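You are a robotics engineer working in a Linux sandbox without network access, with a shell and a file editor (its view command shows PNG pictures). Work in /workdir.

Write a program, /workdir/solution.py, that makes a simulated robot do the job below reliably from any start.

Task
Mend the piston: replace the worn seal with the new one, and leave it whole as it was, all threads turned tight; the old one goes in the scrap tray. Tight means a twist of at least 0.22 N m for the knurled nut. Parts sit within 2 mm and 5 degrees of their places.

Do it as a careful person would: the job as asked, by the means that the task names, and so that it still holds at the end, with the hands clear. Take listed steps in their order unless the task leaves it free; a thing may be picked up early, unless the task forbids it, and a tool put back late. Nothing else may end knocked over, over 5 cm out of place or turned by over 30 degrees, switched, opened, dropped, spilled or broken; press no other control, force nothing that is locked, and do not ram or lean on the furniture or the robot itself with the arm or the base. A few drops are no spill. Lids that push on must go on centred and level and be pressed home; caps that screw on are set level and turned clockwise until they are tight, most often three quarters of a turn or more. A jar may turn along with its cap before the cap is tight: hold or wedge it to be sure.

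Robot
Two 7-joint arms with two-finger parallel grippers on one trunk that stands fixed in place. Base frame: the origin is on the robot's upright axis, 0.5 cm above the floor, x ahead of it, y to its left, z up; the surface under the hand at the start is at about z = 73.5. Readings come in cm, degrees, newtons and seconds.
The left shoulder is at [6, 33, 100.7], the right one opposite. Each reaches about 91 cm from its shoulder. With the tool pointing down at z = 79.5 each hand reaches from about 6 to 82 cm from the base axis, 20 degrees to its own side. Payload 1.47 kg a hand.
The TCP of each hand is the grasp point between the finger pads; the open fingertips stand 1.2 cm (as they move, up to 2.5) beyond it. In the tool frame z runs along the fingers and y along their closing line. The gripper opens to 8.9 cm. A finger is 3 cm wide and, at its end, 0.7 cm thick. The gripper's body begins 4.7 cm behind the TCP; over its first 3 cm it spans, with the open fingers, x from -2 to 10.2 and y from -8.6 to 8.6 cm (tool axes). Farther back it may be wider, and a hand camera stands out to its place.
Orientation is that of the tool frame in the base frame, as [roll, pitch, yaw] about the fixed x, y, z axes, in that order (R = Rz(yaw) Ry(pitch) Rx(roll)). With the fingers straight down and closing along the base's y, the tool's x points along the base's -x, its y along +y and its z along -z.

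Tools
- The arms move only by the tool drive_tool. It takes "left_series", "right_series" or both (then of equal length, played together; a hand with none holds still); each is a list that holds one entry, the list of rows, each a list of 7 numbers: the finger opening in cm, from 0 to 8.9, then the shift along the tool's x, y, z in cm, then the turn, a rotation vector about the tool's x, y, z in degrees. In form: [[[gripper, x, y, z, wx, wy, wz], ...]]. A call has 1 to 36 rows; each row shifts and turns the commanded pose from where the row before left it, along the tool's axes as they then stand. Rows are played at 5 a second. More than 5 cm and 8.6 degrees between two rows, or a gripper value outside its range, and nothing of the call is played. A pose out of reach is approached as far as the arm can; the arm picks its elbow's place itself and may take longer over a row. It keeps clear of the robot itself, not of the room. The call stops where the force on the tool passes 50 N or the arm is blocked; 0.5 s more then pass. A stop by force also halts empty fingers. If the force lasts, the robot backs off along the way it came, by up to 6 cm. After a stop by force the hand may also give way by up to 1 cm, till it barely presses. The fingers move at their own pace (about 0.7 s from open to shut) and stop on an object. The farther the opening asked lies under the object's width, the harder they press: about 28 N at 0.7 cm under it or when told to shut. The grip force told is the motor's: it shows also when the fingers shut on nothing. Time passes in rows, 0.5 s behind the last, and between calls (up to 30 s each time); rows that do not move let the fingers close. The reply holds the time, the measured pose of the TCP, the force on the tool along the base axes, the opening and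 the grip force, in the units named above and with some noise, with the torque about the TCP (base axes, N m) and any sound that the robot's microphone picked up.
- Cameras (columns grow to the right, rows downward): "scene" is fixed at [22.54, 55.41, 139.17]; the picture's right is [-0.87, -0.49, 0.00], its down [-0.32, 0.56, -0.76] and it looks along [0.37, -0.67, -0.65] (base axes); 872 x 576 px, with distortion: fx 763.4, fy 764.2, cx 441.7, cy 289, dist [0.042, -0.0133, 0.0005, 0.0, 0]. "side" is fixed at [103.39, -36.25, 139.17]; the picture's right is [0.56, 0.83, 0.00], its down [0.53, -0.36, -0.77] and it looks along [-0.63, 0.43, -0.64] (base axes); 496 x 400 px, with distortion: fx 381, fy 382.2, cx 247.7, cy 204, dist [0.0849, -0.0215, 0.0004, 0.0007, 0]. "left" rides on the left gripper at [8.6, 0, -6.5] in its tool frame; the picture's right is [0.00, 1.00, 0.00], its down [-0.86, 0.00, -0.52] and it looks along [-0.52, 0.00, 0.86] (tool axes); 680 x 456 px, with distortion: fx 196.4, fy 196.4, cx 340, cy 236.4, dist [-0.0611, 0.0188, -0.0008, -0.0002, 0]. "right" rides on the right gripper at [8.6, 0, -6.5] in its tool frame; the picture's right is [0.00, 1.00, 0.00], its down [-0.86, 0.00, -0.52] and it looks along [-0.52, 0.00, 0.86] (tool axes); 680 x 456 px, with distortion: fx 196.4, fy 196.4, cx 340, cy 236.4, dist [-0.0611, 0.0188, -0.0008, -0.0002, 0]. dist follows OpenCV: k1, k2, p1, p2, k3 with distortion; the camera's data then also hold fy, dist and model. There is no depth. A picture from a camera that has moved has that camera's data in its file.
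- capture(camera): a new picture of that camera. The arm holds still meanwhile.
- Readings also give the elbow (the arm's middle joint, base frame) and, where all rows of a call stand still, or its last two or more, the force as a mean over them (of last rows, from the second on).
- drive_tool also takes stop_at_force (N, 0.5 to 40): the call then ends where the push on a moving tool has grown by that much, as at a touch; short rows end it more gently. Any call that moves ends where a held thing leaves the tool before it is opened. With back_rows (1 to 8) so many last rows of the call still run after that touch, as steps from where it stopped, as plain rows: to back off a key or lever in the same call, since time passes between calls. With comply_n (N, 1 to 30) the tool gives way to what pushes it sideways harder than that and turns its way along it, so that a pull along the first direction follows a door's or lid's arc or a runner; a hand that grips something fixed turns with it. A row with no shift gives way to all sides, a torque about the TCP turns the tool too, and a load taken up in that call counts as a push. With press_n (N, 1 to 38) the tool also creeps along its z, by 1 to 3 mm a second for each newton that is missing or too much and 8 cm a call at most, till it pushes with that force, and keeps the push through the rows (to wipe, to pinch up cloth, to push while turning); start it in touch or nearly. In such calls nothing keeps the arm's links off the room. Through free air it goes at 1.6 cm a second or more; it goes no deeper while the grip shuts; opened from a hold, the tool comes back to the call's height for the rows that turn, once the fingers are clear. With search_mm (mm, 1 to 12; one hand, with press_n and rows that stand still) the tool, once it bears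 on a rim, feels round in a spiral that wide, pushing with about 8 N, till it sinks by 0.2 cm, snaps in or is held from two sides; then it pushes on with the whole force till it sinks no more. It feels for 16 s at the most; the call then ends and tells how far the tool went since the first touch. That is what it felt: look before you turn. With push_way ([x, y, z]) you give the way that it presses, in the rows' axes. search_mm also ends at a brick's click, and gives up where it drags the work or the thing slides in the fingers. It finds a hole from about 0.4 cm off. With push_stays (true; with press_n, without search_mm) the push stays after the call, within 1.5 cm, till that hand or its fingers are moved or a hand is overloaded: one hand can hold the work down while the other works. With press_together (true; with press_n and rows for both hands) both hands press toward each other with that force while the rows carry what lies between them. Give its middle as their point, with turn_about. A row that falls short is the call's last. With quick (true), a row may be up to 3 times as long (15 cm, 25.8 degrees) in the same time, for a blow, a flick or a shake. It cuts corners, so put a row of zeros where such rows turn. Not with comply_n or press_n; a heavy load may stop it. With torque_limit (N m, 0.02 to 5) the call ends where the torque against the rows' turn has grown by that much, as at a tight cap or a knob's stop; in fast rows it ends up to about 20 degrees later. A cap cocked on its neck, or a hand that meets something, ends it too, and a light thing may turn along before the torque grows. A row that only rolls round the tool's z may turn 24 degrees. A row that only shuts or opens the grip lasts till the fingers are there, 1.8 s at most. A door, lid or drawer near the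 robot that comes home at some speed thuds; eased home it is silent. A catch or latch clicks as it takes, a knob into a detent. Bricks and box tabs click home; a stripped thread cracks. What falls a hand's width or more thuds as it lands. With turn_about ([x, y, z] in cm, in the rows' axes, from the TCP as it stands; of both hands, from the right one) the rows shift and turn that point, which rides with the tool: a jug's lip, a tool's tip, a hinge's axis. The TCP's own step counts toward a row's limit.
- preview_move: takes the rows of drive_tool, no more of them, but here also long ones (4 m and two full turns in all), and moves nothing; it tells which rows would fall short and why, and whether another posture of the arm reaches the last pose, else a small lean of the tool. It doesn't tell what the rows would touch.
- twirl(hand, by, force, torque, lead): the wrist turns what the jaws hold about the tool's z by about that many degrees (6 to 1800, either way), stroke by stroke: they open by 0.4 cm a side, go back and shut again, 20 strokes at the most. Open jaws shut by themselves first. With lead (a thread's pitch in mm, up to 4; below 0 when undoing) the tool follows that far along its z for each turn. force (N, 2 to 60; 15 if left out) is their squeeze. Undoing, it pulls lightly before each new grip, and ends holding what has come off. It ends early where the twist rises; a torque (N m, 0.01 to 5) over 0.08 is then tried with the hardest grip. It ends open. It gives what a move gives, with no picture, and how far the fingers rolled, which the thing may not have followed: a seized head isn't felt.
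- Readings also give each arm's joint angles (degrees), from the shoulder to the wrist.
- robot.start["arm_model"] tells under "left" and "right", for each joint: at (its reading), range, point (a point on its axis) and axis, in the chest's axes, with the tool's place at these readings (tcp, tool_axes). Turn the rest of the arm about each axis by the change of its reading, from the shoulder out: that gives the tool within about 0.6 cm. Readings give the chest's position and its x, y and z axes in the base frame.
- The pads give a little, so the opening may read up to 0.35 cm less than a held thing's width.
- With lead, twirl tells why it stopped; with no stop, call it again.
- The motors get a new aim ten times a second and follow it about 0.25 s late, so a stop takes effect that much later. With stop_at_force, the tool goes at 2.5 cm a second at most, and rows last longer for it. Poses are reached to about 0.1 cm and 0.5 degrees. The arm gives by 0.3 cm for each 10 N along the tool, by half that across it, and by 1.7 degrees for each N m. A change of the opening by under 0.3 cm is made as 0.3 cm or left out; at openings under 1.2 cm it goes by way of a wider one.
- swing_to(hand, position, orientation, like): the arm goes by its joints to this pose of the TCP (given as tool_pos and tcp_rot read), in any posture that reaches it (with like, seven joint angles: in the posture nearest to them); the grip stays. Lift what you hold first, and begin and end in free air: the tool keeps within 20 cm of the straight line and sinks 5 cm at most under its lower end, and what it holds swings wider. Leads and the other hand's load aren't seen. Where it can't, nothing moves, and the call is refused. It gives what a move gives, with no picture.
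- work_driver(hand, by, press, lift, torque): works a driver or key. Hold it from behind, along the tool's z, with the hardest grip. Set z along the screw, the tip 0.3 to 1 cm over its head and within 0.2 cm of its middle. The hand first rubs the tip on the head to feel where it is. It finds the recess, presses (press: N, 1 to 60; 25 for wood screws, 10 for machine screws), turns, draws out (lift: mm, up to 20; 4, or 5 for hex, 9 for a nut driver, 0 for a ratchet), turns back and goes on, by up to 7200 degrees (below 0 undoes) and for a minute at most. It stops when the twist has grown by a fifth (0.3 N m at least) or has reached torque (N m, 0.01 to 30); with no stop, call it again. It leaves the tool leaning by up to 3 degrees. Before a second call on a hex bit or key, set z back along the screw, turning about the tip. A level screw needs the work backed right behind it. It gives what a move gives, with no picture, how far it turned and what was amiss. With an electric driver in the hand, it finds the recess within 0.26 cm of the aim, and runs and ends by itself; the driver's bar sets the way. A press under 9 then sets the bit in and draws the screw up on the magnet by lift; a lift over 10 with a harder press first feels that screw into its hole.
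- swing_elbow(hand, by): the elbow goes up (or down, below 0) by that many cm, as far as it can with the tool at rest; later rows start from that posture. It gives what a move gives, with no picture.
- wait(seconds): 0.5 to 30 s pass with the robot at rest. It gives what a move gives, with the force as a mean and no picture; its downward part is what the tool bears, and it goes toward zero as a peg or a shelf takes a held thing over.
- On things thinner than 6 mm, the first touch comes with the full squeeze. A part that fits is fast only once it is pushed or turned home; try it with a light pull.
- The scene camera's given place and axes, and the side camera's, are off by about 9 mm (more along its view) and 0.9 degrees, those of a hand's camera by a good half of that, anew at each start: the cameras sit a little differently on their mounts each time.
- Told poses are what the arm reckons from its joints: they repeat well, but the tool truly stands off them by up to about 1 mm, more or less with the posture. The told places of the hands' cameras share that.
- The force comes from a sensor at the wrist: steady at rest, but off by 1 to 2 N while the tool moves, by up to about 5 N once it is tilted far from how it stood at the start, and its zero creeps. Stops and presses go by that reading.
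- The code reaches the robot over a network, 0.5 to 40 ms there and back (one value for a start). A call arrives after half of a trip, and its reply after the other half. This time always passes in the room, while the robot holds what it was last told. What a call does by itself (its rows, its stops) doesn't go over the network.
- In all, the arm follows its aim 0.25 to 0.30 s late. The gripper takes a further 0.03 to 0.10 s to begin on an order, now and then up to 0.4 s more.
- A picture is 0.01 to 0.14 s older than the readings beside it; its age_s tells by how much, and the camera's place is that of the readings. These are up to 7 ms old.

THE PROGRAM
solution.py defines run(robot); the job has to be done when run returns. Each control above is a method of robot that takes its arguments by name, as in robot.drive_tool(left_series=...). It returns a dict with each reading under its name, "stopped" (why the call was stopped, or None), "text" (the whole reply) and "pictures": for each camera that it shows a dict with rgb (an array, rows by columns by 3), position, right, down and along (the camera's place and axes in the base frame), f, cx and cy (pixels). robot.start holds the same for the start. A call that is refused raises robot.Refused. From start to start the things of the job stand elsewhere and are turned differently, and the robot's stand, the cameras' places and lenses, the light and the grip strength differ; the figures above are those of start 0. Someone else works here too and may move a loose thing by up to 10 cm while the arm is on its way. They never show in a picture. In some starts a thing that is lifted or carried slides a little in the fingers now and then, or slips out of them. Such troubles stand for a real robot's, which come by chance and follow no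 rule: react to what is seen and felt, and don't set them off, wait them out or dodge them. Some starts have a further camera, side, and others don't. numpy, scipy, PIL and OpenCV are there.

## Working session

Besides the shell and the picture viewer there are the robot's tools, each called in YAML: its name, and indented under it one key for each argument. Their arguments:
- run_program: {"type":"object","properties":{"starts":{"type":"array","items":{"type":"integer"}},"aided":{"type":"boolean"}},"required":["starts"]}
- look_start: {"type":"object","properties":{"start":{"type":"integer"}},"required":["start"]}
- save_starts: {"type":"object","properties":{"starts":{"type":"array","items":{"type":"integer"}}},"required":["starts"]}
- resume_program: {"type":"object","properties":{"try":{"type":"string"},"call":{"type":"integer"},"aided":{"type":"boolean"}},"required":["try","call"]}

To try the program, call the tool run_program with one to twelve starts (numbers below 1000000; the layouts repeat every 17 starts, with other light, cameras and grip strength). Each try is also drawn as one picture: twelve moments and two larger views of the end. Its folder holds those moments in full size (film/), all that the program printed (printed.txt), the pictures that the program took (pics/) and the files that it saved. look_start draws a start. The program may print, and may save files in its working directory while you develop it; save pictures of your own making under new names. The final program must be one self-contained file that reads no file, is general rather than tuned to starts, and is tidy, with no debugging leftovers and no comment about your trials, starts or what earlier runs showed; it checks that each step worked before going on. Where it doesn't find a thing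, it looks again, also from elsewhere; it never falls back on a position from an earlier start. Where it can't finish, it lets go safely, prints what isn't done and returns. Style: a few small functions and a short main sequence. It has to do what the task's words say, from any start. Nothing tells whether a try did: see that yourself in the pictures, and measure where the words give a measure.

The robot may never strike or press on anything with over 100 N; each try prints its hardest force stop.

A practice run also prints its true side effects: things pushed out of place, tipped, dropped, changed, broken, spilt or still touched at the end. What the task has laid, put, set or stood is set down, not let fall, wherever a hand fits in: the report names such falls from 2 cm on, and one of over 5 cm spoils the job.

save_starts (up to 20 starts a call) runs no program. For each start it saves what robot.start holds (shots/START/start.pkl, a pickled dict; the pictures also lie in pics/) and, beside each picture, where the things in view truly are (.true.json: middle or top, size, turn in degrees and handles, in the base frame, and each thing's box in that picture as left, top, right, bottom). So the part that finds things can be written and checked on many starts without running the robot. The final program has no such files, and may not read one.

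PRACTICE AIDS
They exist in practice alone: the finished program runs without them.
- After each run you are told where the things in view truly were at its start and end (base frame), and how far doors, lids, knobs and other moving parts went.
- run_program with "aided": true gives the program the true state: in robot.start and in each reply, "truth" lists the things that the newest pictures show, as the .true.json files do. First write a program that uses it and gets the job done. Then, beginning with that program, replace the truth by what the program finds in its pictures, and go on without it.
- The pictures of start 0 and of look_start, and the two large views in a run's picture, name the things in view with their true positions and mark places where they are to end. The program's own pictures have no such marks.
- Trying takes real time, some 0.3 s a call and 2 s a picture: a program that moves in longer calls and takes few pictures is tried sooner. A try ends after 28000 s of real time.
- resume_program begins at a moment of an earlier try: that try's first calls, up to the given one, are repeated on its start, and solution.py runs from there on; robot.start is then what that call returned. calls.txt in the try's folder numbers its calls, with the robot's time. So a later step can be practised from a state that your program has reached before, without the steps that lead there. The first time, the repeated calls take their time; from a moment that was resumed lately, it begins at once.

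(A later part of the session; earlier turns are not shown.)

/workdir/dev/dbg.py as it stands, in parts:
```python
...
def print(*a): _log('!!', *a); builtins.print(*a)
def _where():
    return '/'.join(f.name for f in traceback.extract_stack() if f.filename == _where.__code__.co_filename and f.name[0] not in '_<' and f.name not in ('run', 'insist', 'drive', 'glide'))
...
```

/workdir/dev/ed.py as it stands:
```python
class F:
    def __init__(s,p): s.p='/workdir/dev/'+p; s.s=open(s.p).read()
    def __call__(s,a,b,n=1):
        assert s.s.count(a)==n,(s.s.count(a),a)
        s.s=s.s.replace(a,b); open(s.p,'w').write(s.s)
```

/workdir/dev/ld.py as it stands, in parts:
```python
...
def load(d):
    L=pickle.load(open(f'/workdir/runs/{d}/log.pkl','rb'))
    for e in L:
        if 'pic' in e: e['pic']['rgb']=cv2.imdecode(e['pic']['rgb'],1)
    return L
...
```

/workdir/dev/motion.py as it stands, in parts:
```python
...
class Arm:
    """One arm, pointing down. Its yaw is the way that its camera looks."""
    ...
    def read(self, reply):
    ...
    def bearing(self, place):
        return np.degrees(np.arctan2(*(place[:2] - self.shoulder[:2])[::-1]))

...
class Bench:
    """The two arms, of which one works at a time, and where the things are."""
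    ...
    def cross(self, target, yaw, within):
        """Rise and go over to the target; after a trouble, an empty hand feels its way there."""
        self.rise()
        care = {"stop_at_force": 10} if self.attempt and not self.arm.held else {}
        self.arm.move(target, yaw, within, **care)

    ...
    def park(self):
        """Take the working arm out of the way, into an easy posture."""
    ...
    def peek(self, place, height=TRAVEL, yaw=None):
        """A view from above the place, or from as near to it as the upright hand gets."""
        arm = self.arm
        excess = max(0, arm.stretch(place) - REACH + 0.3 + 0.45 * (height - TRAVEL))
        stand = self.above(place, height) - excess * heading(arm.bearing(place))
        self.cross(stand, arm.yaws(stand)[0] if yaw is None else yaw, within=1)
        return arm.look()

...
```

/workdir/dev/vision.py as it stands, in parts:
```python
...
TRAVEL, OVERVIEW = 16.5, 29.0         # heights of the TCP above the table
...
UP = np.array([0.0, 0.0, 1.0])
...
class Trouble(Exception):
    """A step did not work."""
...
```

View /workdir/tmp/a.png

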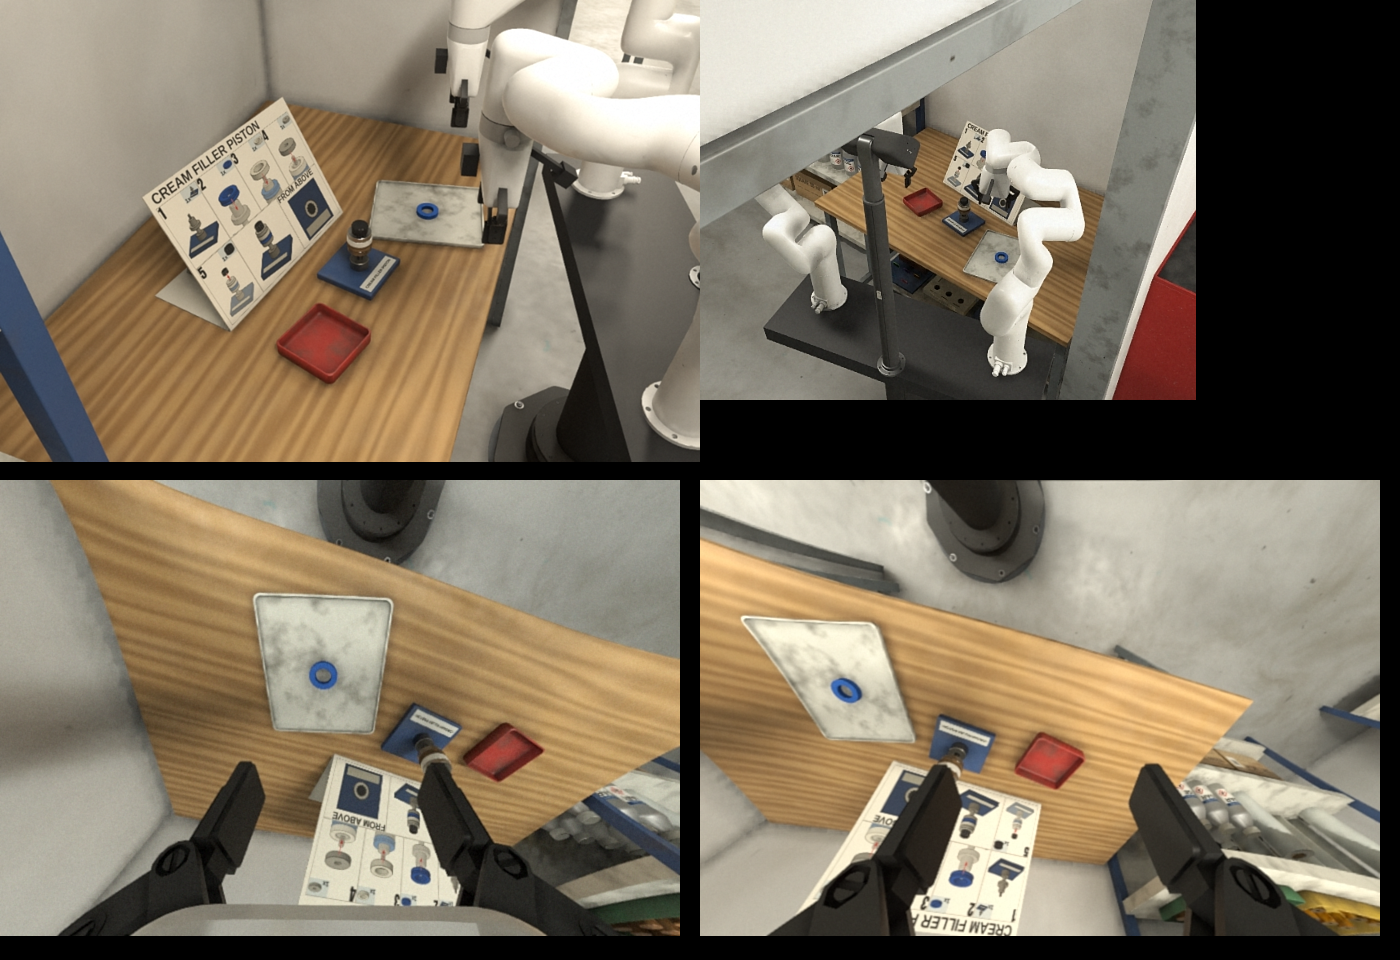

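```bash
cd /workdir && cat > dev/elbow.py <<'EOF'
import pickle,numpy as np,cv2
from scipy.spatial.transform import Rotation as R
from scipy.optimize import least_squares
np.set_printoptions(precision=1,suppress=True,linewidth=160)
d=pickle.load(open('shots/301/start.pkl','rb'))
p=d['pictures']['right']
def ray(u,v,z=73.8):
    K=np.array([[p['f'],0,p['cx']],[0,p['fy'],p['cy']],[0,0,1]])
    x,y=cv2.undistortPoints(np.array([[[u,v]]],float),K,np.array(p['dist']))[0,0]
    r=x*np.array(p['right'])+y*np.array(p['down'])+np.array(p['along'])
    return p['position']+r*(z-p['position'][2])/r[2]
a,b=ray(57,2),ray(172,330); print('wall foot',a,b, 'back wall',ray(480,395))
m=d['arm_model']['right']
for k,v in m.items(): print(k,np.array(v).round(2).tolist())
def fk(m,q):
    Rm=np.eye(3); t=np.zeros(3); fr=[]
    for pt,ax,q0,qi in zip(m['point'],m['axis'],m['at'],q):
        r=R.from_rotvec(np.array(ax)*(qi-q0),degrees=True).as_matrix(); pt=np.array(pt)
        t=t+Rm@(pt-r@pt); Rm=Rm@r; fr.append((Rm.copy(),t+d['chest position']))
    return fr
n=np.cross(b-a,[0,0,1]); n/=-np.linalg.norm(n); print('normal',n)
P=np.array(m['point']);A=np.array(m['axis'])
bend=P[4]+A[4]*((P[3]-P[4])@A[4])
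def info(q):
    fr=fk(m,q); e=fr[3][0]@P[3]+fr[3][1]; k=fr[3][0]@bend+fr[3][1]; ax=fr[3][0]@A[3]; ax=ax*-np.sign(ax[1])
    return e,k,(k-a)@n,(e+8*ax-a)@n,fr[6][0]@m['tcp']+fr[6][1]
def ik(pos,yaw,like):
    T=R.from_euler('xyz',[180,0,180+yaw],degrees=True).as_matrix()
    def f(q):
        fr=fk(m,q); return np.r_[fr[6][0]@m['tcp']+fr[6][1]-pos,30*(fr[6][0]@np.array(m['tool_axes']).T-T).ravel(),1e-3*(q-like)]
    return least_squares(f,np.array(like,float)).x
q0=np.array(m['at']); q1=ik([40.45,-15.95,103.04],0,q0); qp=ik([36,-33,105.8],-40,[0,-15,0,110,0,85,-140])
print(q0,*info(q0)); print(q1,*info(q1)); print(qp,*info(qp))
for s in np.linspace(0,1,9): print(s,*info(q0+(qp-q0)*s))
EOF
python3 dev/elbow.py
```

```text
wall foot [ 23.3 -49.4  73.8] [ 92.1 -68.1  73.8] back wall [142.1  50.2  73.8]
at [73.08, -15.09, -41.95, 117.69, -10.53, 73.96, -144.99]
range [[-175.0, 175.0], [-116.0, 118.0], [-175.0, 175.0], [-3.0, 181.0], [-175.0, 175.0], [-95.0, 178.0], [-175.0, 175.0]]
point [[6.0, -33.0, 0.0], [6.0, -33.0, 0.0], [3.78, -40.3, 28.29], [8.24, -37.71, 29.31], [37.71, -18.75, 27.13], [37.71, -18.75, 27.13], [43.93, -14.4, 17.43]]
axis [[0.0, 0.0, 1.0], [-0.96, 0.29, 0.0], [-0.08, -0.25, 0.97], [-0.52, 0.83, 0.17], [0.79, 0.55, -0.28], [-0.57, 0.82, -0.0], [0.0, -0.0, -1.0]]Traceback (most recent call last):
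  File "/workdir/dev/elbow.py", line 14, in <module>
    for k,v in m.items(): print(k,np.array(v).round(2).tolist())
                                  ~~~~~~~~~~~~~~~~~^^^
numpy._core._exceptions._UFuncOutputCastingError: Cannot cast ufunc 'multiply' output from dtype('float64') to dtype('bool') with casting rule 'same_kind'
```

```bash
cd /workdir && sed -i 's/^for k,v in m.items(): print.*$/print({k:v for k,v in m.items() if k not in ("at","range","point","axis")})/' dev/elbow.py && python3 dev/elbow.py
```

```text
wall foot [ 23.3 -49.4  73.8] [ 92.1 -68.1  73.8] back wall [142.1  50.2  73.8]
{'slides': [False, False, False, False, False, False, False], 'tcp': [43.93, -14.43, 2.45], 'tool_axes': [[-1.0, -0.0012, -0.0002], [-0.0012, 1.0, -0.0018], [0.0002, -0.0018, -1.0]]}
normal [ 0.3  1.  -0. ]
[  73.1  -15.1  -42.   117.7  -10.5   74.  -145. ] [  8.2 -37.7 130. ] [ 10.8 -37.6 137.3] 8.085657534469675 2.0211480246325317 [ 43.9 -14.4 103.2]
[  70.6  -23.8  -37.2  124.6  -14.6   75.2 -140.4] [  6.3 -41.6 129.2] [  9.1 -41.9 136.4] 3.5570669691023147 -1.7619766765451563 [ 40.5 -15.9 103. ]
[   0.   -35.2    0.   133.4    0.    81.8 -140. ] [ -6.6 -33.  127.7] [ -5.5 -33.  135.3] 8.313954555631465 0.30658791524636847 [ 36.  -33.  105.8]
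0.0 [  8.2 -37.7 130. ] [ 10.8 -37.6 137.3] 8.085657534469675 2.0211480246325317 [ 43.9 -14.4 103.2]
0.125 [  6.7 -38.7 129.9] [  9.1 -38.9 137.2] 6.413007421167843 0.2854284137815513 [ 43.5 -17.3 103.6]
0.25 [  4.9 -39.4 129.8] [  7.2 -39.8 137.1] 5.066227688503015 -1.1489882004676328 [ 42.9 -20.  104.2]
0.375 [  2.8 -39.6 129.6] [  4.9 -40.1 137. ] 4.151106637002858 -2.1983336249643677 [ 42.1 -22.5 104.8]
0.5 [  0.7 -39.3 129.3] [  2.5 -39.9 136.8] 3.756619851931626 -2.790071155582949 [ 41.1 -24.9 105.3]
0.625 [ -1.4 -38.5 129. ] [  0.2 -39.1 136.5] 3.949963049955066 -2.8660193977010415 [ 39.9 -27.2 105.7]
0.75 [ -3.4 -37.1 128.6] [ -2.  -37.6 136.2] 4.772077586341572 -2.385336588273745 [ 38.7 -29.3 105.9]
0.875 [ -5.2 -35.3 128.2] [ -4.  -35.6 135.8] 6.233945602201132 -1.3272543059224196 [ 37.4 -31.2 106. ]
1.0 [ -6.6 -33.  127.7] [ -5.5 -33.  135.3] 8.313954555631465 0.30658791524636847 [ 36.  -33.  105.8]
```

```bash
cd /workdir && cat >> dev/elbow.py <<'EOF'
print('--- clearance along paths')
def path(*qs): return [round(min(info(u+(v-u)*s)[2] for s in np.linspace(0,1,21)),1) for u,v in zip(qs,qs[1:])]
pos=np.array(d['right_tool_pos']); br=np.degrees(np.arctan2(pos[1]+33,pos[0]-6))
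qa=ik(pos,0,[0,-15,0,110,0,85,-140]); qb=ik(pos,0,[br,-15,0,110,0,85,-140])
print(qa,path(q0,qa,qp)); print(qb,path(q0,qb,qp))
qa2=ik([40.45,-15.95,103.04],0,qa); print(qa2,path(q0,qa,qa2,qp))
print('--- outward y of the bend, all starts: start, old way, new way')
for s in list(range(17))+[301]:
    d=pickle.load(open(f'shots/{s}/start.pkl','rb')); out=[]
    for h,sg in (('left',1),('right',-1)):
        m=d['arm_model'][h]; P=np.array(m['point']);A=np.array(m['axis']); bend=P[4]+A[4]*((P[3]-P[4])@A[4])
        q0=np.array(m['at']); pos=np.array(d[h+'_tool_pos']); u=pos-[6,33*sg,pos[2]]; u/=np.linalg.norm(u); L=[0,-15,0,110,0,85,-140]
        qp=ik([36,33*sg,105.8],40*sg,L); q1=ik(pos-5*u,0,q0); qa=ik(pos,np.degrees(np.arctan2(u[1],u[0]))+40*sg,L); qa2=ik(pos-5*u,np.degrees(np.arctan2(u[1],u[0]))+40*sg,qa)
        f=lambda *qs: max(sg*info(u+(v-u)*s)[1][1] for u,v in zip(qs,qs[1:]) for s in np.linspace(0,1,11))
        dev=max(np.linalg.norm(info(q0+(qa-q0)*s)[4]-pos) for s in np.linspace(0,1,11))
        out+=[f(q0,q0),f(q0,q1,qp),f(q0,qa,qa2,qp),dev]
    print(s,np.array(out))
EOF
python3 dev/elbow.py | sed -n '/--- clear/,$p'
```

```text
--- clearance along paths
[  13.4  -11.1   11.7  117.9    2.3   73.  -155.9] [np.float64(8.1), np.float64(8.3)]
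[  27.3  -10.9   -1.   117.9   -0.2   72.9 -153.7] [np.float64(8.1), np.float64(8.1)]
[  13.8  -18.6   10.9  125.     3.6   73.4 -156.9] [np.float64(8.1), np.float64(11.8), np.float64(8.3)]
--- outward y of the bend, all starts: start, old way, new way
0 [42.3 45.8 42.3  0.7 41.6 46.  41.6  1.5]
1 [45.6 49.3 45.6  1.3 35.6 41.2 35.6  0.9]
2 [53.8 56.8 53.8  5.6 33.3 36.5 33.3  0.2]
3 [36.6 40.7 36.6  0.6 40.6 44.6 40.6  0.9]
4 [40.7 43.7 40.7  0.6 38.  42.1 38.   0.7]
5 [28.8 33.  33.1  0.1 17.  33.  33.1  2.2]
6 [37.9 41.2 37.9  0.4 37.  42.1 37.   1. ]
7 [47.  50.3 47.   1.2 34.3 37.8 34.3  0.2]
8 [42.5 45.9 42.5  0.9 37.  41.1 37.   0.6]
9 [32.6 36.6 33.   0.2 41.6 45.7 41.6  1. ]
10 [43.6 47.7 43.6  1.3 38.6 43.4 38.6  1.2]
11 [50.6 54.3 50.6  5.6 34.1 39.3 34.1  0.5]
12 [56.2 58.5 56.2  8.1 33.6 38.7 33.6  0.4]
13 [49.6 52.9 49.6  2.5 40.8 44.8 40.8  0.9]
14 [46.4 50.4 46.4  2.3 29.9 33.7 33.   0. ]
15 [30.5 33.  34.3  0.3 28.6 34.5 33.1  0. ]
16 [38.7 42.1 38.7  0.4 40.6 44.7 40.6  0.9]
301 [53.9 56.9 53.9  5.4 37.6 43.3 37.6  1.4]
```

```bash
cd /workdir/dev && cat > /tmp/e3.py <<'EOF'
from ed import F
m=F('motion.py')
m('''        if np.linalg.norm(target - self.pos) > within + 0.3:
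            raise Trouble(f"the {self.side} hand does not get to {target.round(1)}")
''','''        self.confirm(target, within + 0.3)

    def swing(self, target):
        """Go by the joints, into an easy posture with the elbow tucked in."""
        orientation = [180, 0, 180 + 40 * self.sign + float(self.bearing(target))]
        self.read(self.robot.swing_to(hand=self.side, position=target.tolist(),
                                      orientation=orientation, like=[0, -15, 0, 110, 0, 85, -140]))
        self.confirm(target, 2)

    def confirm(self, target, within):
        if np.linalg.norm(target - self.pos) > within:
            raise Trouble(f"the {self.side} hand does not get to {target.round(1)}")
''')
m('''        """Take the working arm out of the way, into an easy posture."""''','''        """Take the working arm out of the way."""''')
m('''        arm.read(arm.robot.swing_to(
            hand=arm.side, position=(arm.parking + UP * self.table).tolist(),
            orientation=[180, 0, 180 + 40 * arm.sign], like=[0, -15, 0, 110, 0, 85, -140]))
''','''        arm.swing(arm.parking + UP * self.table)
''')
m('''        bench.arm = arm
        bench.park()
''','''        bench.arm = arm
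        arm.swing(arm.pos)  # on the spot first, or the elbow may swing out against a wall
        bench.park()
''')
EOF
PYTHONPATH=. python3 /tmp/e3.py && sed -n 1,60p dbg.py | cut -c1-260
```

```text
# ---- development wrapper ----
import pickle, sys, builtins, traceback
np.set_printoptions(precision=2, suppress=True, linewidth=200)
_f = open('trace.txt', 'w'); _LOG = []; _T = {}; _B = []
def _log(*a): builtins.print(*a, file=_f, flush=True)
def print(*a): _log('!!', *a); builtins.print(*a)
def _where():
    return '/'.join(f.name for f in traceback.extract_stack() if f.filename == _where.__code__.co_filename and f.name[0] not in '_<' and f.name not in ('run', 'insist', 'drive', 'glide'))
class _Spy:
    def __init__(s, r): s._r = r; s.start = r.start; s.Refused = r.Refused; s.n = 0; s.last = r.start; s._truth(r.start)
    def _truth(s, r):
        t = r.get('truth', [])
        if isinstance(t, dict): t = t['things']
        d = {o['name']: (o['centre'], o['yaw'], o['tilt']) for o in t if 'centre' in o}
        ch = {k: v for k, v in d.items() if _T.get(k) != v}; _T.update(d)
        if ch: _log('     ', ch)
    def __getattr__(s, name):
        def _call(**k):
            if '_hook' in globals(): _hook(s, name, k, _where())
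            r = getattr(s._r, name)(**k); s.n += 1
            if name == 'capture':
                h = k['camera']; p = dict(r['pictures'][h]); p['rgb'] = cv2.imencode('.png', p['rgb'])[1]; s._truth(r)
                _LOG.append(dict(n=s.n, tag=_where(), h=h, pic=p, truth=dict(_T), cam=(_B[0].arm.camera.mount.copy(), _B[0].arm.camera.white.copy()), table=_B[0].table,
                                 read={q: v for q, v in s.last.items() if q not in ('pictures', 'truth', 'text')}))
                return r
            h = k.get('hand') or ('left' if 'left_series' in k else 'right'); s.last = r
            extra = [x[:150] for x in r['text'].split('\n') if not x.startswith(('left_', 'right_', 'chest', 't:', 'truth', 'stopped')) and 'joints allow' not in x]
            st = (r['stopped'] or '').replace("the force on the tool changed by as much as was asked; the commanded pose now lies on the row's line, as far along as the tool got", 'touch').replace('stopped in ', '')
            _log(s.n, r['t'], _where(), h[0], r[h + '_tool_pos'], r[h + '_tcp_rot'], 'F', r[h + '_force'], 'Tz', r[h + '_wrist_torque'][2], 'w', r[h + '_width'], 'gf', r[h + '_grip_force'], 'j7', r[h + '_joint angles'][6], st, *extra)
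            return r
        return _call
def _wrap(name, show):
    f = globals()[name]
    def _g(*a, **k):
        r = f(*a, **k); _log('   >', name, show(a, r)); return r
    globals()[name] = _g
_sight = lambda a, r: (a[0].name if isinstance(a[0], Part) else '', r and (r.pose, round(float(r.agreement), 2)))
for _n in ('spot_piston', 'spot_part', 'spot_scrap_tray', 'spot_on_edge'): _wrap(_n, _sight)
_wrap('fit_mount', lambda a, r: (a[0].mount, r))
_TN = lambda p: 'seal' if p is SEAL else p.name
_gr = Arm.grip
def _grip(s, part, place, aim, **k):
    _gr(s, part, place, aim, **k); _log('   > grip', (part.name, 'hold', s.hold, 'err', place + UP * part.height / 2 - _T[_TN(part)][0] if _TN(part) in _T else None))
Arm.grip = _grip
_wrap('match_flat', lambda a, r: (a[1].name, round(float(r[0]), 2)))
_wrap('shows_hole', lambda a, r: r)
_wrap('match_piston', lambda a, r: round(float(r[0]), 2))
_ft = Bench.feel_top
def _feel(s, part, *a, **k):
    r = _ft(s, part, *a, **k); _log('   > feel_top', part.name, round(r, 2), 'axis err', s.piston[:2] - _T['filler piston'][0][:2] if _T else None); return r
Bench.feel_top = _feel
_bi = Bench.__init__
def _init(s, r): _B.append(s); _bi(s, r)
Bench.__init__ = _init
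_run = run
def run(robot):
    try: _run(_Spy(robot))
    finally: pickle.dump(_LOG, open('log.pkl', 'wb'))
```

```bash
cd /workdir && python3 - <<'EOF'
s=open('dev/dbg.py').read()
s=s.replace("            extra = [x","            builtins.print(s.n, h, _where(), *r[h + '_joint angles'], file=open('joints.txt', 'a'))\n            extra = [x")
open('dev/dbg.py','w').write(s)
EOF
cat dev/vision.py dev/motion.py dev/dbg.py > solution.py && python3 -m py_compile solution.py
```

```text
(no output)
```

run_program:
  starts: [301,318,321,328,324]
  aided: true

```text
start 301: the program ran to its end; ended at 650 s after 237 calls; force stops 0; side effects: none; picture: runs/032_start301/film.png
truly, at the start (base frame, cm): filler piston middle [62.1, 3.3, 79.3], turned -115.0 degrees; seal middle [47.8, -17.7, 74.4], turned -92.0 degrees; guide ring middle [62.1, 3.3, 83.0], turned -115.0 degrees; end plate middle [62.1, 3.3, 84.1], turned -115.0 degrees; knurled nut middle [62.1, 3.3, 85.5], turned -115.0 degrees; worn seal middle [62.1, 3.3, 81.8], turned -115.0 degrees; scrap tray top [66.8, 24.2, 73.8], turned -121.0 degrees; service tray middle [47.8, -17.7, 74.0], turned -92.0 degrees; scrap tray middle [66.8, 24.2, 74.9], turned -121.0 degrees
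truly, at the end (base frame, cm): filler piston middle [62.1, 3.3, 79.3], turned -115.0 degrees; seal middle [62.1, 3.3, 81.8], turned -90.0 degrees; guide ring middle [62.1, 3.3, 83.0], turned -119.0 degrees; end plate middle [62.1, 3.4, 84.1], turned -116.0 degrees; knurled nut middle [62.1, 3.3, 85.5], turned 27.0 degrees; worn seal middle [66.4, 24.0, 74.4], turned -104.0 degrees; scrap tray top [66.8, 24.1, 73.8], turned -121.0 degrees; service tray middle [47.8, -17.7, 74.0], turned -92.0 degrees; scrap tray middle [66.8, 24.1, 74.9], turned -121.0 degrees
The nut took a twist of 0.40 N m.
The piston is mended.

start 318: the program ran to its end; ended at 656 s after 241 calls; force stops 0; side effects: none; picture: runs/032_start318/film.png
truly, at the start (base frame, cm): filler piston middle [62.1, 3.3, 80.5], turned -115.0 degrees; seal middle [47.8, -17.7, 75.5], turned -92.0 degrees; guide ring middle [62.1, 3.3, 84.1], turned -115.0 degrees; end plate middle [62.1, 3.3, 85.2], turned -115.0 degrees; knurled nut middle [62.1, 3.3, 86.6], turned -115.0 degrees; worn seal middle [62.1, 3.3, 82.9], turned -115.0 degrees; scrap tray top [66.8, 24.2, 74.9], turned -121.0 degrees; service tray middle [47.8, -17.7, 75.1], turned -92.0 degrees
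truly, at the end (base frame, cm): filler piston middle [62.1, 3.3, 80.5], turned -115.0 degrees; seal middle [62.1, 3.3, 82.9], turned -85.0 degrees; guide ring middle [62.1, 3.3, 84.1], turned -116.0 degrees; end plate middle [62.1, 3.3, 85.2], turned -116.0 degrees; knurled nut middle [62.1, 3.3, 86.6], turned 28.0 degrees; worn seal middle [66.4, 23.9, 75.5], turned -96.0 degrees; scrap tray top [66.8, 24.1, 74.9], turned -121.0 degrees; service tray middle [47.8, -17.8, 75.1], turned -92.0 degrees; scrap tray middle [66.8, 24.1, 76.0], turned -121.0 degrees
The nut took a twist of 0.38 N m.
The piston is mended.

start 321: the program ran to its end; ended at 663 s after 233 calls; force stops 0; side effects: none; picture: runs/032_start321/film.png
truly, at the start (base frame, cm): filler piston middle [43.8, 17.9, 79.5], turned -75.0 degrees; seal middle [48.3, -6.7, 74.6], turned -105.0 degrees; guide ring middle [43.8, 17.9, 83.2], turned -75.0 degrees; end plate middle [43.8, 17.9, 84.3], turned -75.0 degrees; knurled nut middle [43.8, 17.9, 85.7], turned -75.0 degrees; worn seal middle [43.8, 17.9, 82.0], turned -75.0 degrees; scrap tray top [47.2, 33.8, 74.0], turned -80.0 degrees; scrap tray middle [47.2, 33.8, 75.1], turned -80.0 degrees; service tray middle [48.3, -6.7, 74.2], turned -105.0 degrees; piston leaflet middle [75.9, 15.5, 86.9], turned -83.0 degrees
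truly, at the end (base frame, cm): filler piston middle [43.8, 17.9, 79.5], turned -75.0 degrees; seal middle [43.9, 17.9, 82.0], turned -93.0 degrees; guide ring middle [43.8, 17.9, 83.2], turned -75.0 degrees; end plate middle [43.8, 17.9, 84.3], turned -75.0 degrees; knurled nut middle [43.8, 17.9, 85.7], turned 78.0 degrees; worn seal middle [47.1, 33.5, 74.6], turned -18.0 degrees; scrap tray top [47.2, 33.8, 74.0], turned -80.0 degrees; scrap tray middle [47.2, 33.8, 75.1], turned -80.0 degrees; service tray middle [48.3, -6.7, 74.2], turned -105.0 degrees
The nut took a twist of 0.39 N m.
The piston is mended.

start 328: the program ran to its end; ended at 639 s after 236 calls; force stops 0; side effects: none; picture: runs/032_start328/film.png
truly, at the start (base frame, cm): filler piston middle [57.4, -19.7, 80.5], turned -71.0 degrees; seal middle [43.5, -41.4, 75.6], turned -107.0 degrees; guide ring middle [57.4, -19.7, 84.2], turned -71.0 degrees; end plate middle [57.4, -19.7, 85.3], turned -71.0 degrees; knurled nut middle [57.4, -19.7, 86.6], turned -71.0 degrees; worn seal middle [57.4, -19.7, 83.0], turned -71.0 degrees; scrap tray top [57.0, 2.3, 75.0], turned -107.0 degrees; service tray middle [43.5, -41.4, 75.2], turned -107.0 degrees; scrap tray middle [57.0, 2.3, 76.1], turned -107.0 degrees
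truly, at the end (base frame, cm): filler piston middle [57.4, -19.7, 80.5], turned -71.0 degrees; seal middle [57.4, -19.7, 83.0], turned -81.0 degrees; guide ring middle [57.4, -19.7, 84.1], turned -72.0 degrees; end plate middle [57.3, -19.7, 85.2], turned -72.0 degrees; knurled nut middle [57.4, -19.7, 86.6], turned -99.0 degrees; worn seal middle [57.3, 2.3, 75.6], turned -50.0 degrees; scrap tray top [57.1, 2.3, 75.0], turned -107.0 degrees; service tray middle [43.5, -41.4, 75.2], turned -107.0 degrees
The nut took a twist of 0.39 N m.
The piston is mended.

start 324: the program ran to its end; ended at 663 s after 252 calls; force stops 0; side effects: none; picture: runs/032_start324/film.png
truly, at the start (base frame, cm): filler piston middle [43.0, 1.4, 79.8], turned -113.0 degrees; seal middle [42.4, -24.6, 74.8], turned -107.0 degrees; guide ring middle [43.0, 1.4, 83.4], turned -113.0 degrees; end plate middle [43.0, 1.4, 84.5], turned -113.0 degrees; knurled nut middle [43.0, 1.4, 85.9], turned -113.0 degrees; worn seal middle [43.0, 1.4, 82.2], turned -113.0 degrees; scrap tray top [45.9, 21.1, 74.2], turned -83.0 degrees; scrap tray middle [45.9, 21.1, 75.3], turned -83.0 degrees; service tray middle [42.4, -24.6, 74.4], turned -107.0 degrees; piston leaflet middle [75.7, -7.2, 87.1], turned -105.0 degrees
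truly, at the end (base frame, cm): filler piston middle [43.0, 1.4, 79.8], turned -113.0 degrees; seal middle [43.0, 1.4, 82.2], turned -87.0 degrees; guide ring middle [43.0, 1.4, 83.4], turned -113.0 degrees; end plate middle [43.0, 1.4, 84.5], turned -114.0 degrees; knurled nut middle [43.0, 1.4, 85.9], turned 46.0 degrees; worn seal middle [45.8, 20.8, 74.8], turned -95.0 degrees; scrap tray top [46.0, 21.1, 74.2], turned -83.0 degrees; service tray middle [42.4, -24.5, 74.4], turned -107.0 degrees; scrap tray middle [46.0, 21.1, 75.3], turned -83.0 degrees
The nut took a twist of 0.40 N m.
The piston is mended.
```

```bash
cd /workdir && grep -c 'leant\|blocked\|out of reach' runs/032_*/trace.txt; head -7 runs/032_start301/trace.txt | tail -6 | cut -c1-140; sed -n '1,/^def ik/p' dev/elbow.py | grep -v '^print\|^def ik' > /tmp/eb.py; cat >> /tmp/eb.py <<'EOF'
import glob
for r in sorted(glob.glob('runs/032_*')):
    rows=[l.split() for l in open(r+'/joints.txt')][6:]
    for h,sg in (('left',1),('right',-1)):
        m=d['arm_model'][h]; P=np.array(m['point']);A=np.array(m['axis']); bend=P[4]+A[4]*((P[3]-P[4])@A[4])
        v=[(sg*info(np.array(x[3:],float))[1][1],info(np.array(x[3:],float))[2],x[0],x[2][-40:],x[3:6]) for x in rows if x[1]==h]
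        if v: w=max(v); print(r[5:],h,round(w[0],1),w[2:], 'wall',round(min(x[1] for x in v),1))
EOF
python3 /tmp/eb.py
```

```text
runs/032_start301/trace.txt:0
runs/032_start318/trace.txt:0
runs/032_start321/trace.txt:0
runs/032_start324/trace.txt:0
runs/032_start328/trace.txt:0
1 2.4 survey/swing l [40.64, 22.18, 104.97] [179.9, 0.0, -157.4] F [-0.2, -0.2, -0.1] Tz 0.01 w 8.87 gf 0.1 j7 -142.5 
2 3.7 survey/park/move l [35.88, 23.71, 105.03] [179.9, 0.1, -157.4] F [0.0, 0.1, -0.1] Tz 0.01 w 8.87 gf 0.0 j7 -143.1 
3 4.9 survey/park/swing l [35.97, 33.04, 105.79] [-179.6, -0.1, -139.8] F [-0.3, 0.2, -0.2] Tz 0.0 w 8.87 gf 0.1 j7 -130.0 
4 6.8 survey/swing r [43.85, -14.43, 103.1] [179.9, -0.2, 166.2] F [0.2, 0.4, -0.2] Tz 0.0 w 8.87 gf 0.0 j7 -142.4 
5 8.2 survey/park/move r [39.39, -16.58, 103.15] [179.9, -0.1, 166.2] F [0.1, 0.3, -0.7] Tz 0.0 w 8.87 gf 0.1 j7 -143.9 
6 9.5 survey/park/swing r [35.99, -33.03, 105.79] [179.8, 0.0, 140.0] F [0.1, 0.4, -0.5] Tz 0.0 w 8.87 gf 0.0 j7 -130.2 
wall foot [ 23.3 -49.4  73.8] [ 92.1 -68.1  73.8] back wall [142.1  50.2  73.8]
normal [ 0.3  1.  -0. ]
032_start301 left 40.0 ('237', 'withdraw/park/swing', ['20.5', '-36.9', '-14.8']) wall 62.1
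032_start301 right 40.1 ('10', 'survey/choose_arm/park/swing', ['21.0', '-36.8', '-15.1']) wall 1.6
032_start318 left 40.4 ('241', 'withdraw/park/swing', ['21.7', '-36.9', '-15.6']) wall 62.3
032_start318 right 40.1 ('10', 'survey/choose_arm/park/swing', ['20.9', '-36.6', '-14.9']) wall 1.7
032_start321 left 40.3 ('233', 'withdraw/park/swing', ['21.0', '-37.1', '-15.5']) wall 62.0
032_start321 right 40.2 ('12', 'survey/choose_arm/park/swing', ['21.2', '-36.8', '-15.3']) wall 1.5
032_start324 left 40.3 ('125', 'refit/take/choose_arm/park/swing', ['21.1', '-37.1', '-15.4']) wall 62.7
032_start324 right 40.1 ('176', 'refit/take/choose_arm/park/swing', ['20.8', '-36.9', '-15.0']) wall 1.6
032_start328 right 40.5 ('236', 'withdraw/park/swing', ['21.9', '-36.9', '-15.6']) wall 1.2
```

```bash
cd /workdir && grep swing runs/032_start301/joints.txt runs/032_start324/joints.txt -h | cut -c1-120; grep -h 'right' runs/032_start324/joints.txt | awk 'NR%4==0' | cut -c1-130 | head -14
```

```text
1 left survey/swing 9.3 -22.8 6.7 125.5 2.5 77.2 -142.5
3 left survey/park/swing 21.1 -37.1 -15.4 133.3 -9.0 82.6 -130.0
4 right survey/swing 12.6 -11.2 12.2 118.1 2.7 73.0 -142.4
6 right survey/park/swing 20.9 -37.0 -15.2 133.3 -9.0 82.6 -130.2
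10 right survey/choose_arm/park/swing 21.0 -36.8 -15.1 133.1 -8.9 82.6 -130.0
237 left withdraw/park/swing 20.5 -36.9 -14.8 133.9 -9.0 82.1 -130.2
1 left survey/swing 11.3 -16.2 9.5 121.8 3.0 74.4 -142.7
3 left survey/park/swing 20.8 -37.0 -15.2 133.4 -9.1 82.6 -130.1
4 right survey/swing 10.5 -15.8 10.3 114.5 2.8 81.1 -142.5
6 right survey/park/swing 21.0 -36.7 -15.2 133.1 -9.1 82.9 -130.1
12 right survey/choose_arm/park/swing 21.0 -36.5 -15.1 132.9 -9.1 82.9 -129.9
125 left refit/take/choose_arm/park/swing 21.1 -37.1 -15.4 133.2 -9.1 82.7 -130.3
176 right refit/take/choose_arm/park/swing 20.8 -36.9 -15.0 133.3 -9.1 82.7 -130.0
252 left withdraw/park/swing 20.9 -36.7 -15.1 133.1 -9.0 82.9 -130.3
7 right survey/search/peek/cross/move 32.2 20.0 -8.3 81.2 3.0 78.7 -146.8
126 right refit/take/choose_arm/calibrate/search/peek/cross/move 41.3 10.3 1.7 115.3 -0.5 54.2 -134.6
134 right refit/take/choose_arm/calibrate/peek/cross/move 40.2 20.8 3.6 100.9 -1.6 58.5 -152.9
141 right refit/take/pick_up/descend 24.6 -1.7 -11.8 148.1 -0.2 33.4 -145.1
146 right refit/slip_on/visit_piston/visit/search/peek/cross/move 40.5 10.9 2.6 114.8 -0.8 54.5 -134.2
151 right refit/slip_on/descend/nudge 40.1 14.5 3.0 117.2 -1.2 48.4 -134.0
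155 right refit/slip_on/push/nudge 39.5 14.8 3.4 117.7 -1.3 47.4 -134.1
159 right refit/slip_on/push/nudge 39.5 15.4 3.5 118.6 -1.5 45.6 -133.9
163 right refit/slip_on/push/nudge 39.3 16.2 3.6 118.9 -1.4 44.5 -134.0
167 right refit/rise/move 38.5 11.4 4.6 116.8 -1.3 51.9 -134.0
172 right refit/feel_top/descend 37.9 14.9 5.2 118.0 -1.5 47.0 -134.1
176 right refit/take/choose_arm/park/swing 20.8 -36.9 -15.0 133.3 -9.1 82.7 -130.0
```

```bash
cd /workdir && cat > solution.py <<'EOF'
def run(robot):
    for x, y, tw, like in ((36,33,40,0),(36,33,55,0),(36,33,70,0),(36,33,90,0),(40,33,40,0),(40,33,60,0),(36,33,40,-20),(36,30,55,0)):
        robot.swing_to(hand='right', position=[50,-15,105], orientation=[180,0,170], like=[0,-15,0,110,0,85,-140])
        r = robot.swing_to(hand='right', position=[x,-y,105.8], orientation=[180,0,180-tw], like=[like,-35,-like*0.7,133,0,82,-180+tw])
        r2 = robot.wait(seconds=3)
        print(x, y, tw, like, r['right_joint angles'], r['right_elbow'], r2['right_elbow'])
EOF
```

```text
(no output)
```

run_program:
  starts: [0]
  aided: true

```text
start 0: the program ran to its end; ended at 61 s after 24 calls; force stops 0; side effects: none; picture: runs/033_start0/film.png
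truly, at the start (base frame, cm): filler piston middle [55.8, 4.9, 79.5], turned -83.0 degrees; seal middle [58.2, -18.9, 74.5], turned -94.0 degrees; guide ring middle [55.8, 4.9, 83.1], turned -83.0 degrees; end plate middle [55.8, 4.9, 84.2], turned -83.0 degrees; knurled nut middle [55.8, 4.9, 85.6], turned -83.0 degrees; worn seal middle [55.8, 4.9, 81.9], turned -83.0 degrees; scrap tray top [54.3, 19.8, 73.9], turned -83.0 degrees; service tray middle [58.2, -18.9, 74.1], turned -94.0 degrees; scrap tray middle [54.3, 19.8, 75.0], turned -83.0 degrees
truly, at the end (base frame, cm): filler piston middle [55.8, 4.9, 79.5], turned -83.0 degrees; seal middle [58.2, -18.9, 74.5], turned -94.0 degrees; guide ring middle [55.8, 4.9, 83.1], turned -83.0 degrees; end plate middle [55.8, 4.9, 84.2], turned -83.0 degrees; knurled nut middle [55.8, 4.9, 85.6], turned -83.0 degrees; worn seal middle [55.8, 4.9, 81.9], turned -83.0 degrees; scrap tray top [54.3, 19.8, 73.9], turned -83.0 degrees; service tray middle [58.2, -18.9, 74.1], turned -94.0 degrees; scrap tray middle [54.3, 19.8, 75.0], turned -83.0 degrees
36 33 40 0 [-1.3, -35.1, 1.1, 133.2, 0.5, 81.8, -140.4] [-6.5, -32.58, 127.68] [-6.5, -32.58, 127.68]
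36 33 55 0 [0.3, -35.2, -0.1, 133.4, -0.1, 81.6, -124.8] [-6.6, -33.1, 127.71] [-6.6, -33.1, 127.71]
36 33 70 0 [0.6, -35.1, -0.3, 133.3, -0.3, 82.0, -109.7] [-6.59, -33.08, 127.68] [-6.62, -33.22, 127.72]
36 33 90 0 [1.2, -35.2, -0.7, 133.3, -0.5, 81.8, -89.5] [-6.6, -33.29, 127.71] [-6.6, -33.29, 127.71]
40 33 40 0 [2.4, -27.0, -1.7, 127.5, -0.9, 79.4, -139.0] [-2.6, -33.49, 129.19] [-2.6, -33.49, 129.19]
40 33 60 0 [4.4, -26.9, -3.4, 127.5, -1.5, 79.5, -118.3] [-2.51, -34.0, 129.2] [-2.51, -34.0, 129.2]
36 33 40 -20 [-12.4, -35.8, 9.1, 133.4, 5.3, 82.0, -145.9] [-6.51, -29.38, 127.51] [-6.4, -29.41, 127.5]
36 30 55 0 [1.5, -34.8, 3.1, 133.0, 1.9, 81.7, -121.5] [-6.39, -32.99, 127.8] [-6.39, -32.99, 127.8]
```

```bash
cd /workdir && sed -i 's/like=\[0, -15, 0, 110, 0, 85, -140\]/like=[0, -35, 0, 133, 0, 82, -140]/' dev/motion.py && (cat dev/vision.py dev/motion.py; cat <<'EOF'

_rd = Arm.read; _o = []
def _read(s, r):
    _rd(s, r); _o.append(f"{s.side[0]}{r[s.side+'_elbow'][1]*s.sign:.0f}/{r[s.side+'_joint angles'][0]:.0f},{r[s.side+'_joint angles'][2]:.0f}" + ('!!' if r['stopped'] or 'leant' in r['text'] else ''))
Arm.read = _read
def run(robot):
    bench = Bench(robot)
    for arm in bench.arms:
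        bench.arm = arm
        arm.swing(arm.pos)
        bench.park()
    bench.peek(np.array([58, -8]), OVERVIEW); bench.park()
    print(*_o)
EOF
) > solution.py
```

```text
(no output)
```

run_program:
  starts: [301,311,304,303]
  aided: true

```text
start 301: the program ran to its end; ended at 17 s after 10 calls; force stops 0; side effects: none; picture: runs/034_start301/film.png
truly, at the start (base frame, cm): filler piston middle [62.1, 3.3, 79.3], turned -115.0 degrees; seal middle [47.8, -17.7, 74.4], turned -92.0 degrees; guide ring middle [62.1, 3.3, 83.0], turned -115.0 degrees; end plate middle [62.1, 3.3, 84.1], turned -115.0 degrees; knurled nut middle [62.1, 3.3, 85.5], turned -115.0 degrees; worn seal middle [62.1, 3.3, 81.8], turned -115.0 degrees; scrap tray top [66.8, 24.2, 73.8], turned -121.0 degrees; service tray middle [47.8, -17.7, 74.0], turned -92.0 degrees; scrap tray middle [66.8, 24.2, 74.9], turned -121.0 degrees
truly, at the end (base frame, cm): filler piston middle [62.1, 3.3, 79.3], turned -115.0 degrees; seal middle [47.8, -17.7, 74.4], turned -92.0 degrees; guide ring middle [62.1, 3.3, 83.0], turned -115.0 degrees; end plate middle [62.1, 3.3, 84.1], turned -115.0 degrees; knurled nut middle [62.1, 3.3, 85.5], turned -115.0 degrees; worn seal middle [62.1, 3.3, 81.8], turned -115.0 degrees; scrap tray top [66.8, 24.2, 73.8], turned -121.0 degrees; service tray middle [47.8, -17.7, 74.0], turned -92.0 degrees; scrap tray middle [66.8, 24.2, 74.9], turned -121.0 degrees
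l51/90,-51 r38/73,-42 l33/9,6 l35/10,5 l33/-1,1 r33/19,6 r34/20,6 r33/-1,1 r28/14,15 r30/12,15 r33/0,-0

start 311: the program ran to its end; ended at 19 s after 10 calls; force stops 0; side effects: none; picture: runs/034_start311/film.png
truly, at the start (base frame, cm): filler piston middle [57.4, -19.7, 79.3], turned -71.0 degrees; seal middle [43.5, -41.4, 74.4], turned -107.0 degrees; guide ring middle [57.4, -19.7, 83.0], turned -71.0 degrees; end plate middle [57.4, -19.7, 84.1], turned -71.0 degrees; knurled nut middle [57.4, -19.7, 85.4], turned -71.0 degrees; worn seal middle [57.4, -19.7, 81.8], turned -71.0 degrees; scrap tray top [57.0, 2.3, 73.8], turned -107.0 degrees; service tray middle [43.5, -41.4, 74.0], turned -107.0 degrees; scrap tray middle [57.0, 2.3, 74.9], turned -107.0 degrees; piston leaflet middle [80.8, -25.0, 86.6], turned -100.0 degrees
truly, at the end (base frame, cm): filler piston middle [57.4, -19.7, 79.3], turned -71.0 degrees; seal middle [43.5, -41.4, 74.4], turned -107.0 degrees; guide ring middle [57.4, -19.7, 83.0], turned -71.0 degrees; end plate middle [57.4, -19.7, 84.1], turned -71.0 degrees; knurled nut middle [57.4, -19.7, 85.4], turned -71.0 degrees; worn seal middle [57.4, -19.7, 81.8], turned -71.0 degrees; scrap tray top [57.0, 2.3, 73.8], turned -107.0 degrees; service tray middle [43.5, -41.4, 74.0], turned -107.0 degrees
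l30/26,7 r22/-57,40 l30/26,7 l32/26,7 l33/-1,1 r35/6,-12 r35/6,-11 r33/-1,1 r28/14,15 r30/12,15 r33/0,-0

start 304: the program ran to its end; ended at 16 s after 10 calls; force stops 0; side effects: none; picture: runs/034_start304/film.png
truly, at the start (base frame, cm): filler piston middle [43.8, 17.9, 80.7], turned -75.0 degrees; seal middle [48.3, -6.7, 75.7], turned -105.0 degrees; guide ring middle [43.8, 17.9, 84.3], turned -75.0 degrees; end plate middle [43.8, 17.9, 85.4], turned -75.0 degrees; knurled nut middle [43.8, 17.9, 86.8], turned -75.0 degrees; worn seal middle [43.8, 17.9, 83.1], turned -75.0 degrees; scrap tray top [47.2, 33.9, 75.1], turned -80.0 degrees; service tray middle [48.3, -6.7, 75.3], turned -105.0 degrees; scrap tray middle [47.2, 33.9, 76.2], turned -80.0 degrees
truly, at the end (base frame, cm): filler piston middle [43.8, 17.9, 80.7], turned -75.0 degrees; seal middle [48.3, -6.7, 75.7], turned -105.0 degrees; guide ring middle [43.8, 17.9, 84.3], turned -75.0 degrees; end plate middle [43.8, 17.9, 85.4], turned -75.0 degrees; knurled nut middle [43.8, 17.9, 86.8], turned -75.0 degrees; worn seal middle [43.8, 17.9, 83.1], turned -75.0 degrees; scrap tray top [47.2, 33.9, 75.1], turned -80.0 degrees; scrap tray middle [47.2, 33.9, 76.2], turned -80.0 degrees; service tray middle [48.3, -6.7, 75.3], turned -105.0 degrees
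l48/52,-28 r28/28,10 l35/8,-2 l36/8,-2 l33/-1,1 r28/28,10 r31/27,10 r33/-1,1 r28/14,15 r30/12,16 r33/-0,0

start 303: the program ran to its end; ended at 15 s after 10 calls; force stops 0; side effects: none; picture: runs/034_start303/film.png
truly, at the start (base frame, cm): filler piston middle [56.3, 9.6, 80.0], turned -83.0 degrees; seal middle [52.4, -15.8, 75.1], turned -79.0 degrees; guide ring middle [56.3, 9.6, 83.6], turned -83.0 degrees; end plate middle [56.3, 9.6, 84.7], turned -83.0 degrees; knurled nut middle [56.3, 9.6, 86.1], turned -83.0 degrees; worn seal middle [56.3, 9.6, 82.5], turned -83.0 degrees; scrap tray top [53.8, 28.6, 74.5], turned -78.0 degrees; service tray middle [52.4, -15.8, 74.7], turned -79.0 degrees; scrap tray middle [53.8, 28.6, 75.6], turned -78.0 degrees
truly, at the end (base frame, cm): filler piston middle [56.3, 9.6, 80.0], turned -83.0 degrees; seal middle [52.4, -15.8, 75.1], turned -79.0 degrees; guide ring middle [56.3, 9.6, 83.6], turned -83.0 degrees; end plate middle [56.3, 9.6, 84.7], turned -83.0 degrees; knurled nut middle [56.3, 9.6, 86.1], turned -83.0 degrees; worn seal middle [56.3, 9.6, 82.5], turned -83.0 degrees; scrap tray top [53.8, 28.6, 74.5], turned -78.0 degrees; scrap tray middle [53.8, 28.6, 75.6], turned -78.0 degrees; service tray middle [52.4, -15.8, 74.7], turned -79.0 degrees
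l51/89,-56 r33/36,3 l35/16,-14 l36/16,-12 l33/-1,1 r32/18,18 r34/19,16 r33/-1,1 r28/14,15 r30/12,15 r33/-0,-0
```

```bash
cd /workdir && cat dev/vision.py dev/motion.py dev/dbg.py > solution.py && python3 -m py_compile solution.py && cp dev/motion.py old/motion_v6.py; python3 -c "print([(s, s%17) for s in range(340,357)])"
```

```text
[(340, 0), (341, 1), (342, 2), (343, 3), (344, 4), (345, 5), (346, 6), (347, 7), (348, 8), (349, 9), (350, 10), (351, 11), (352, 12), (353, 13), (354, 14), (355, 15), (356, 16)]
```

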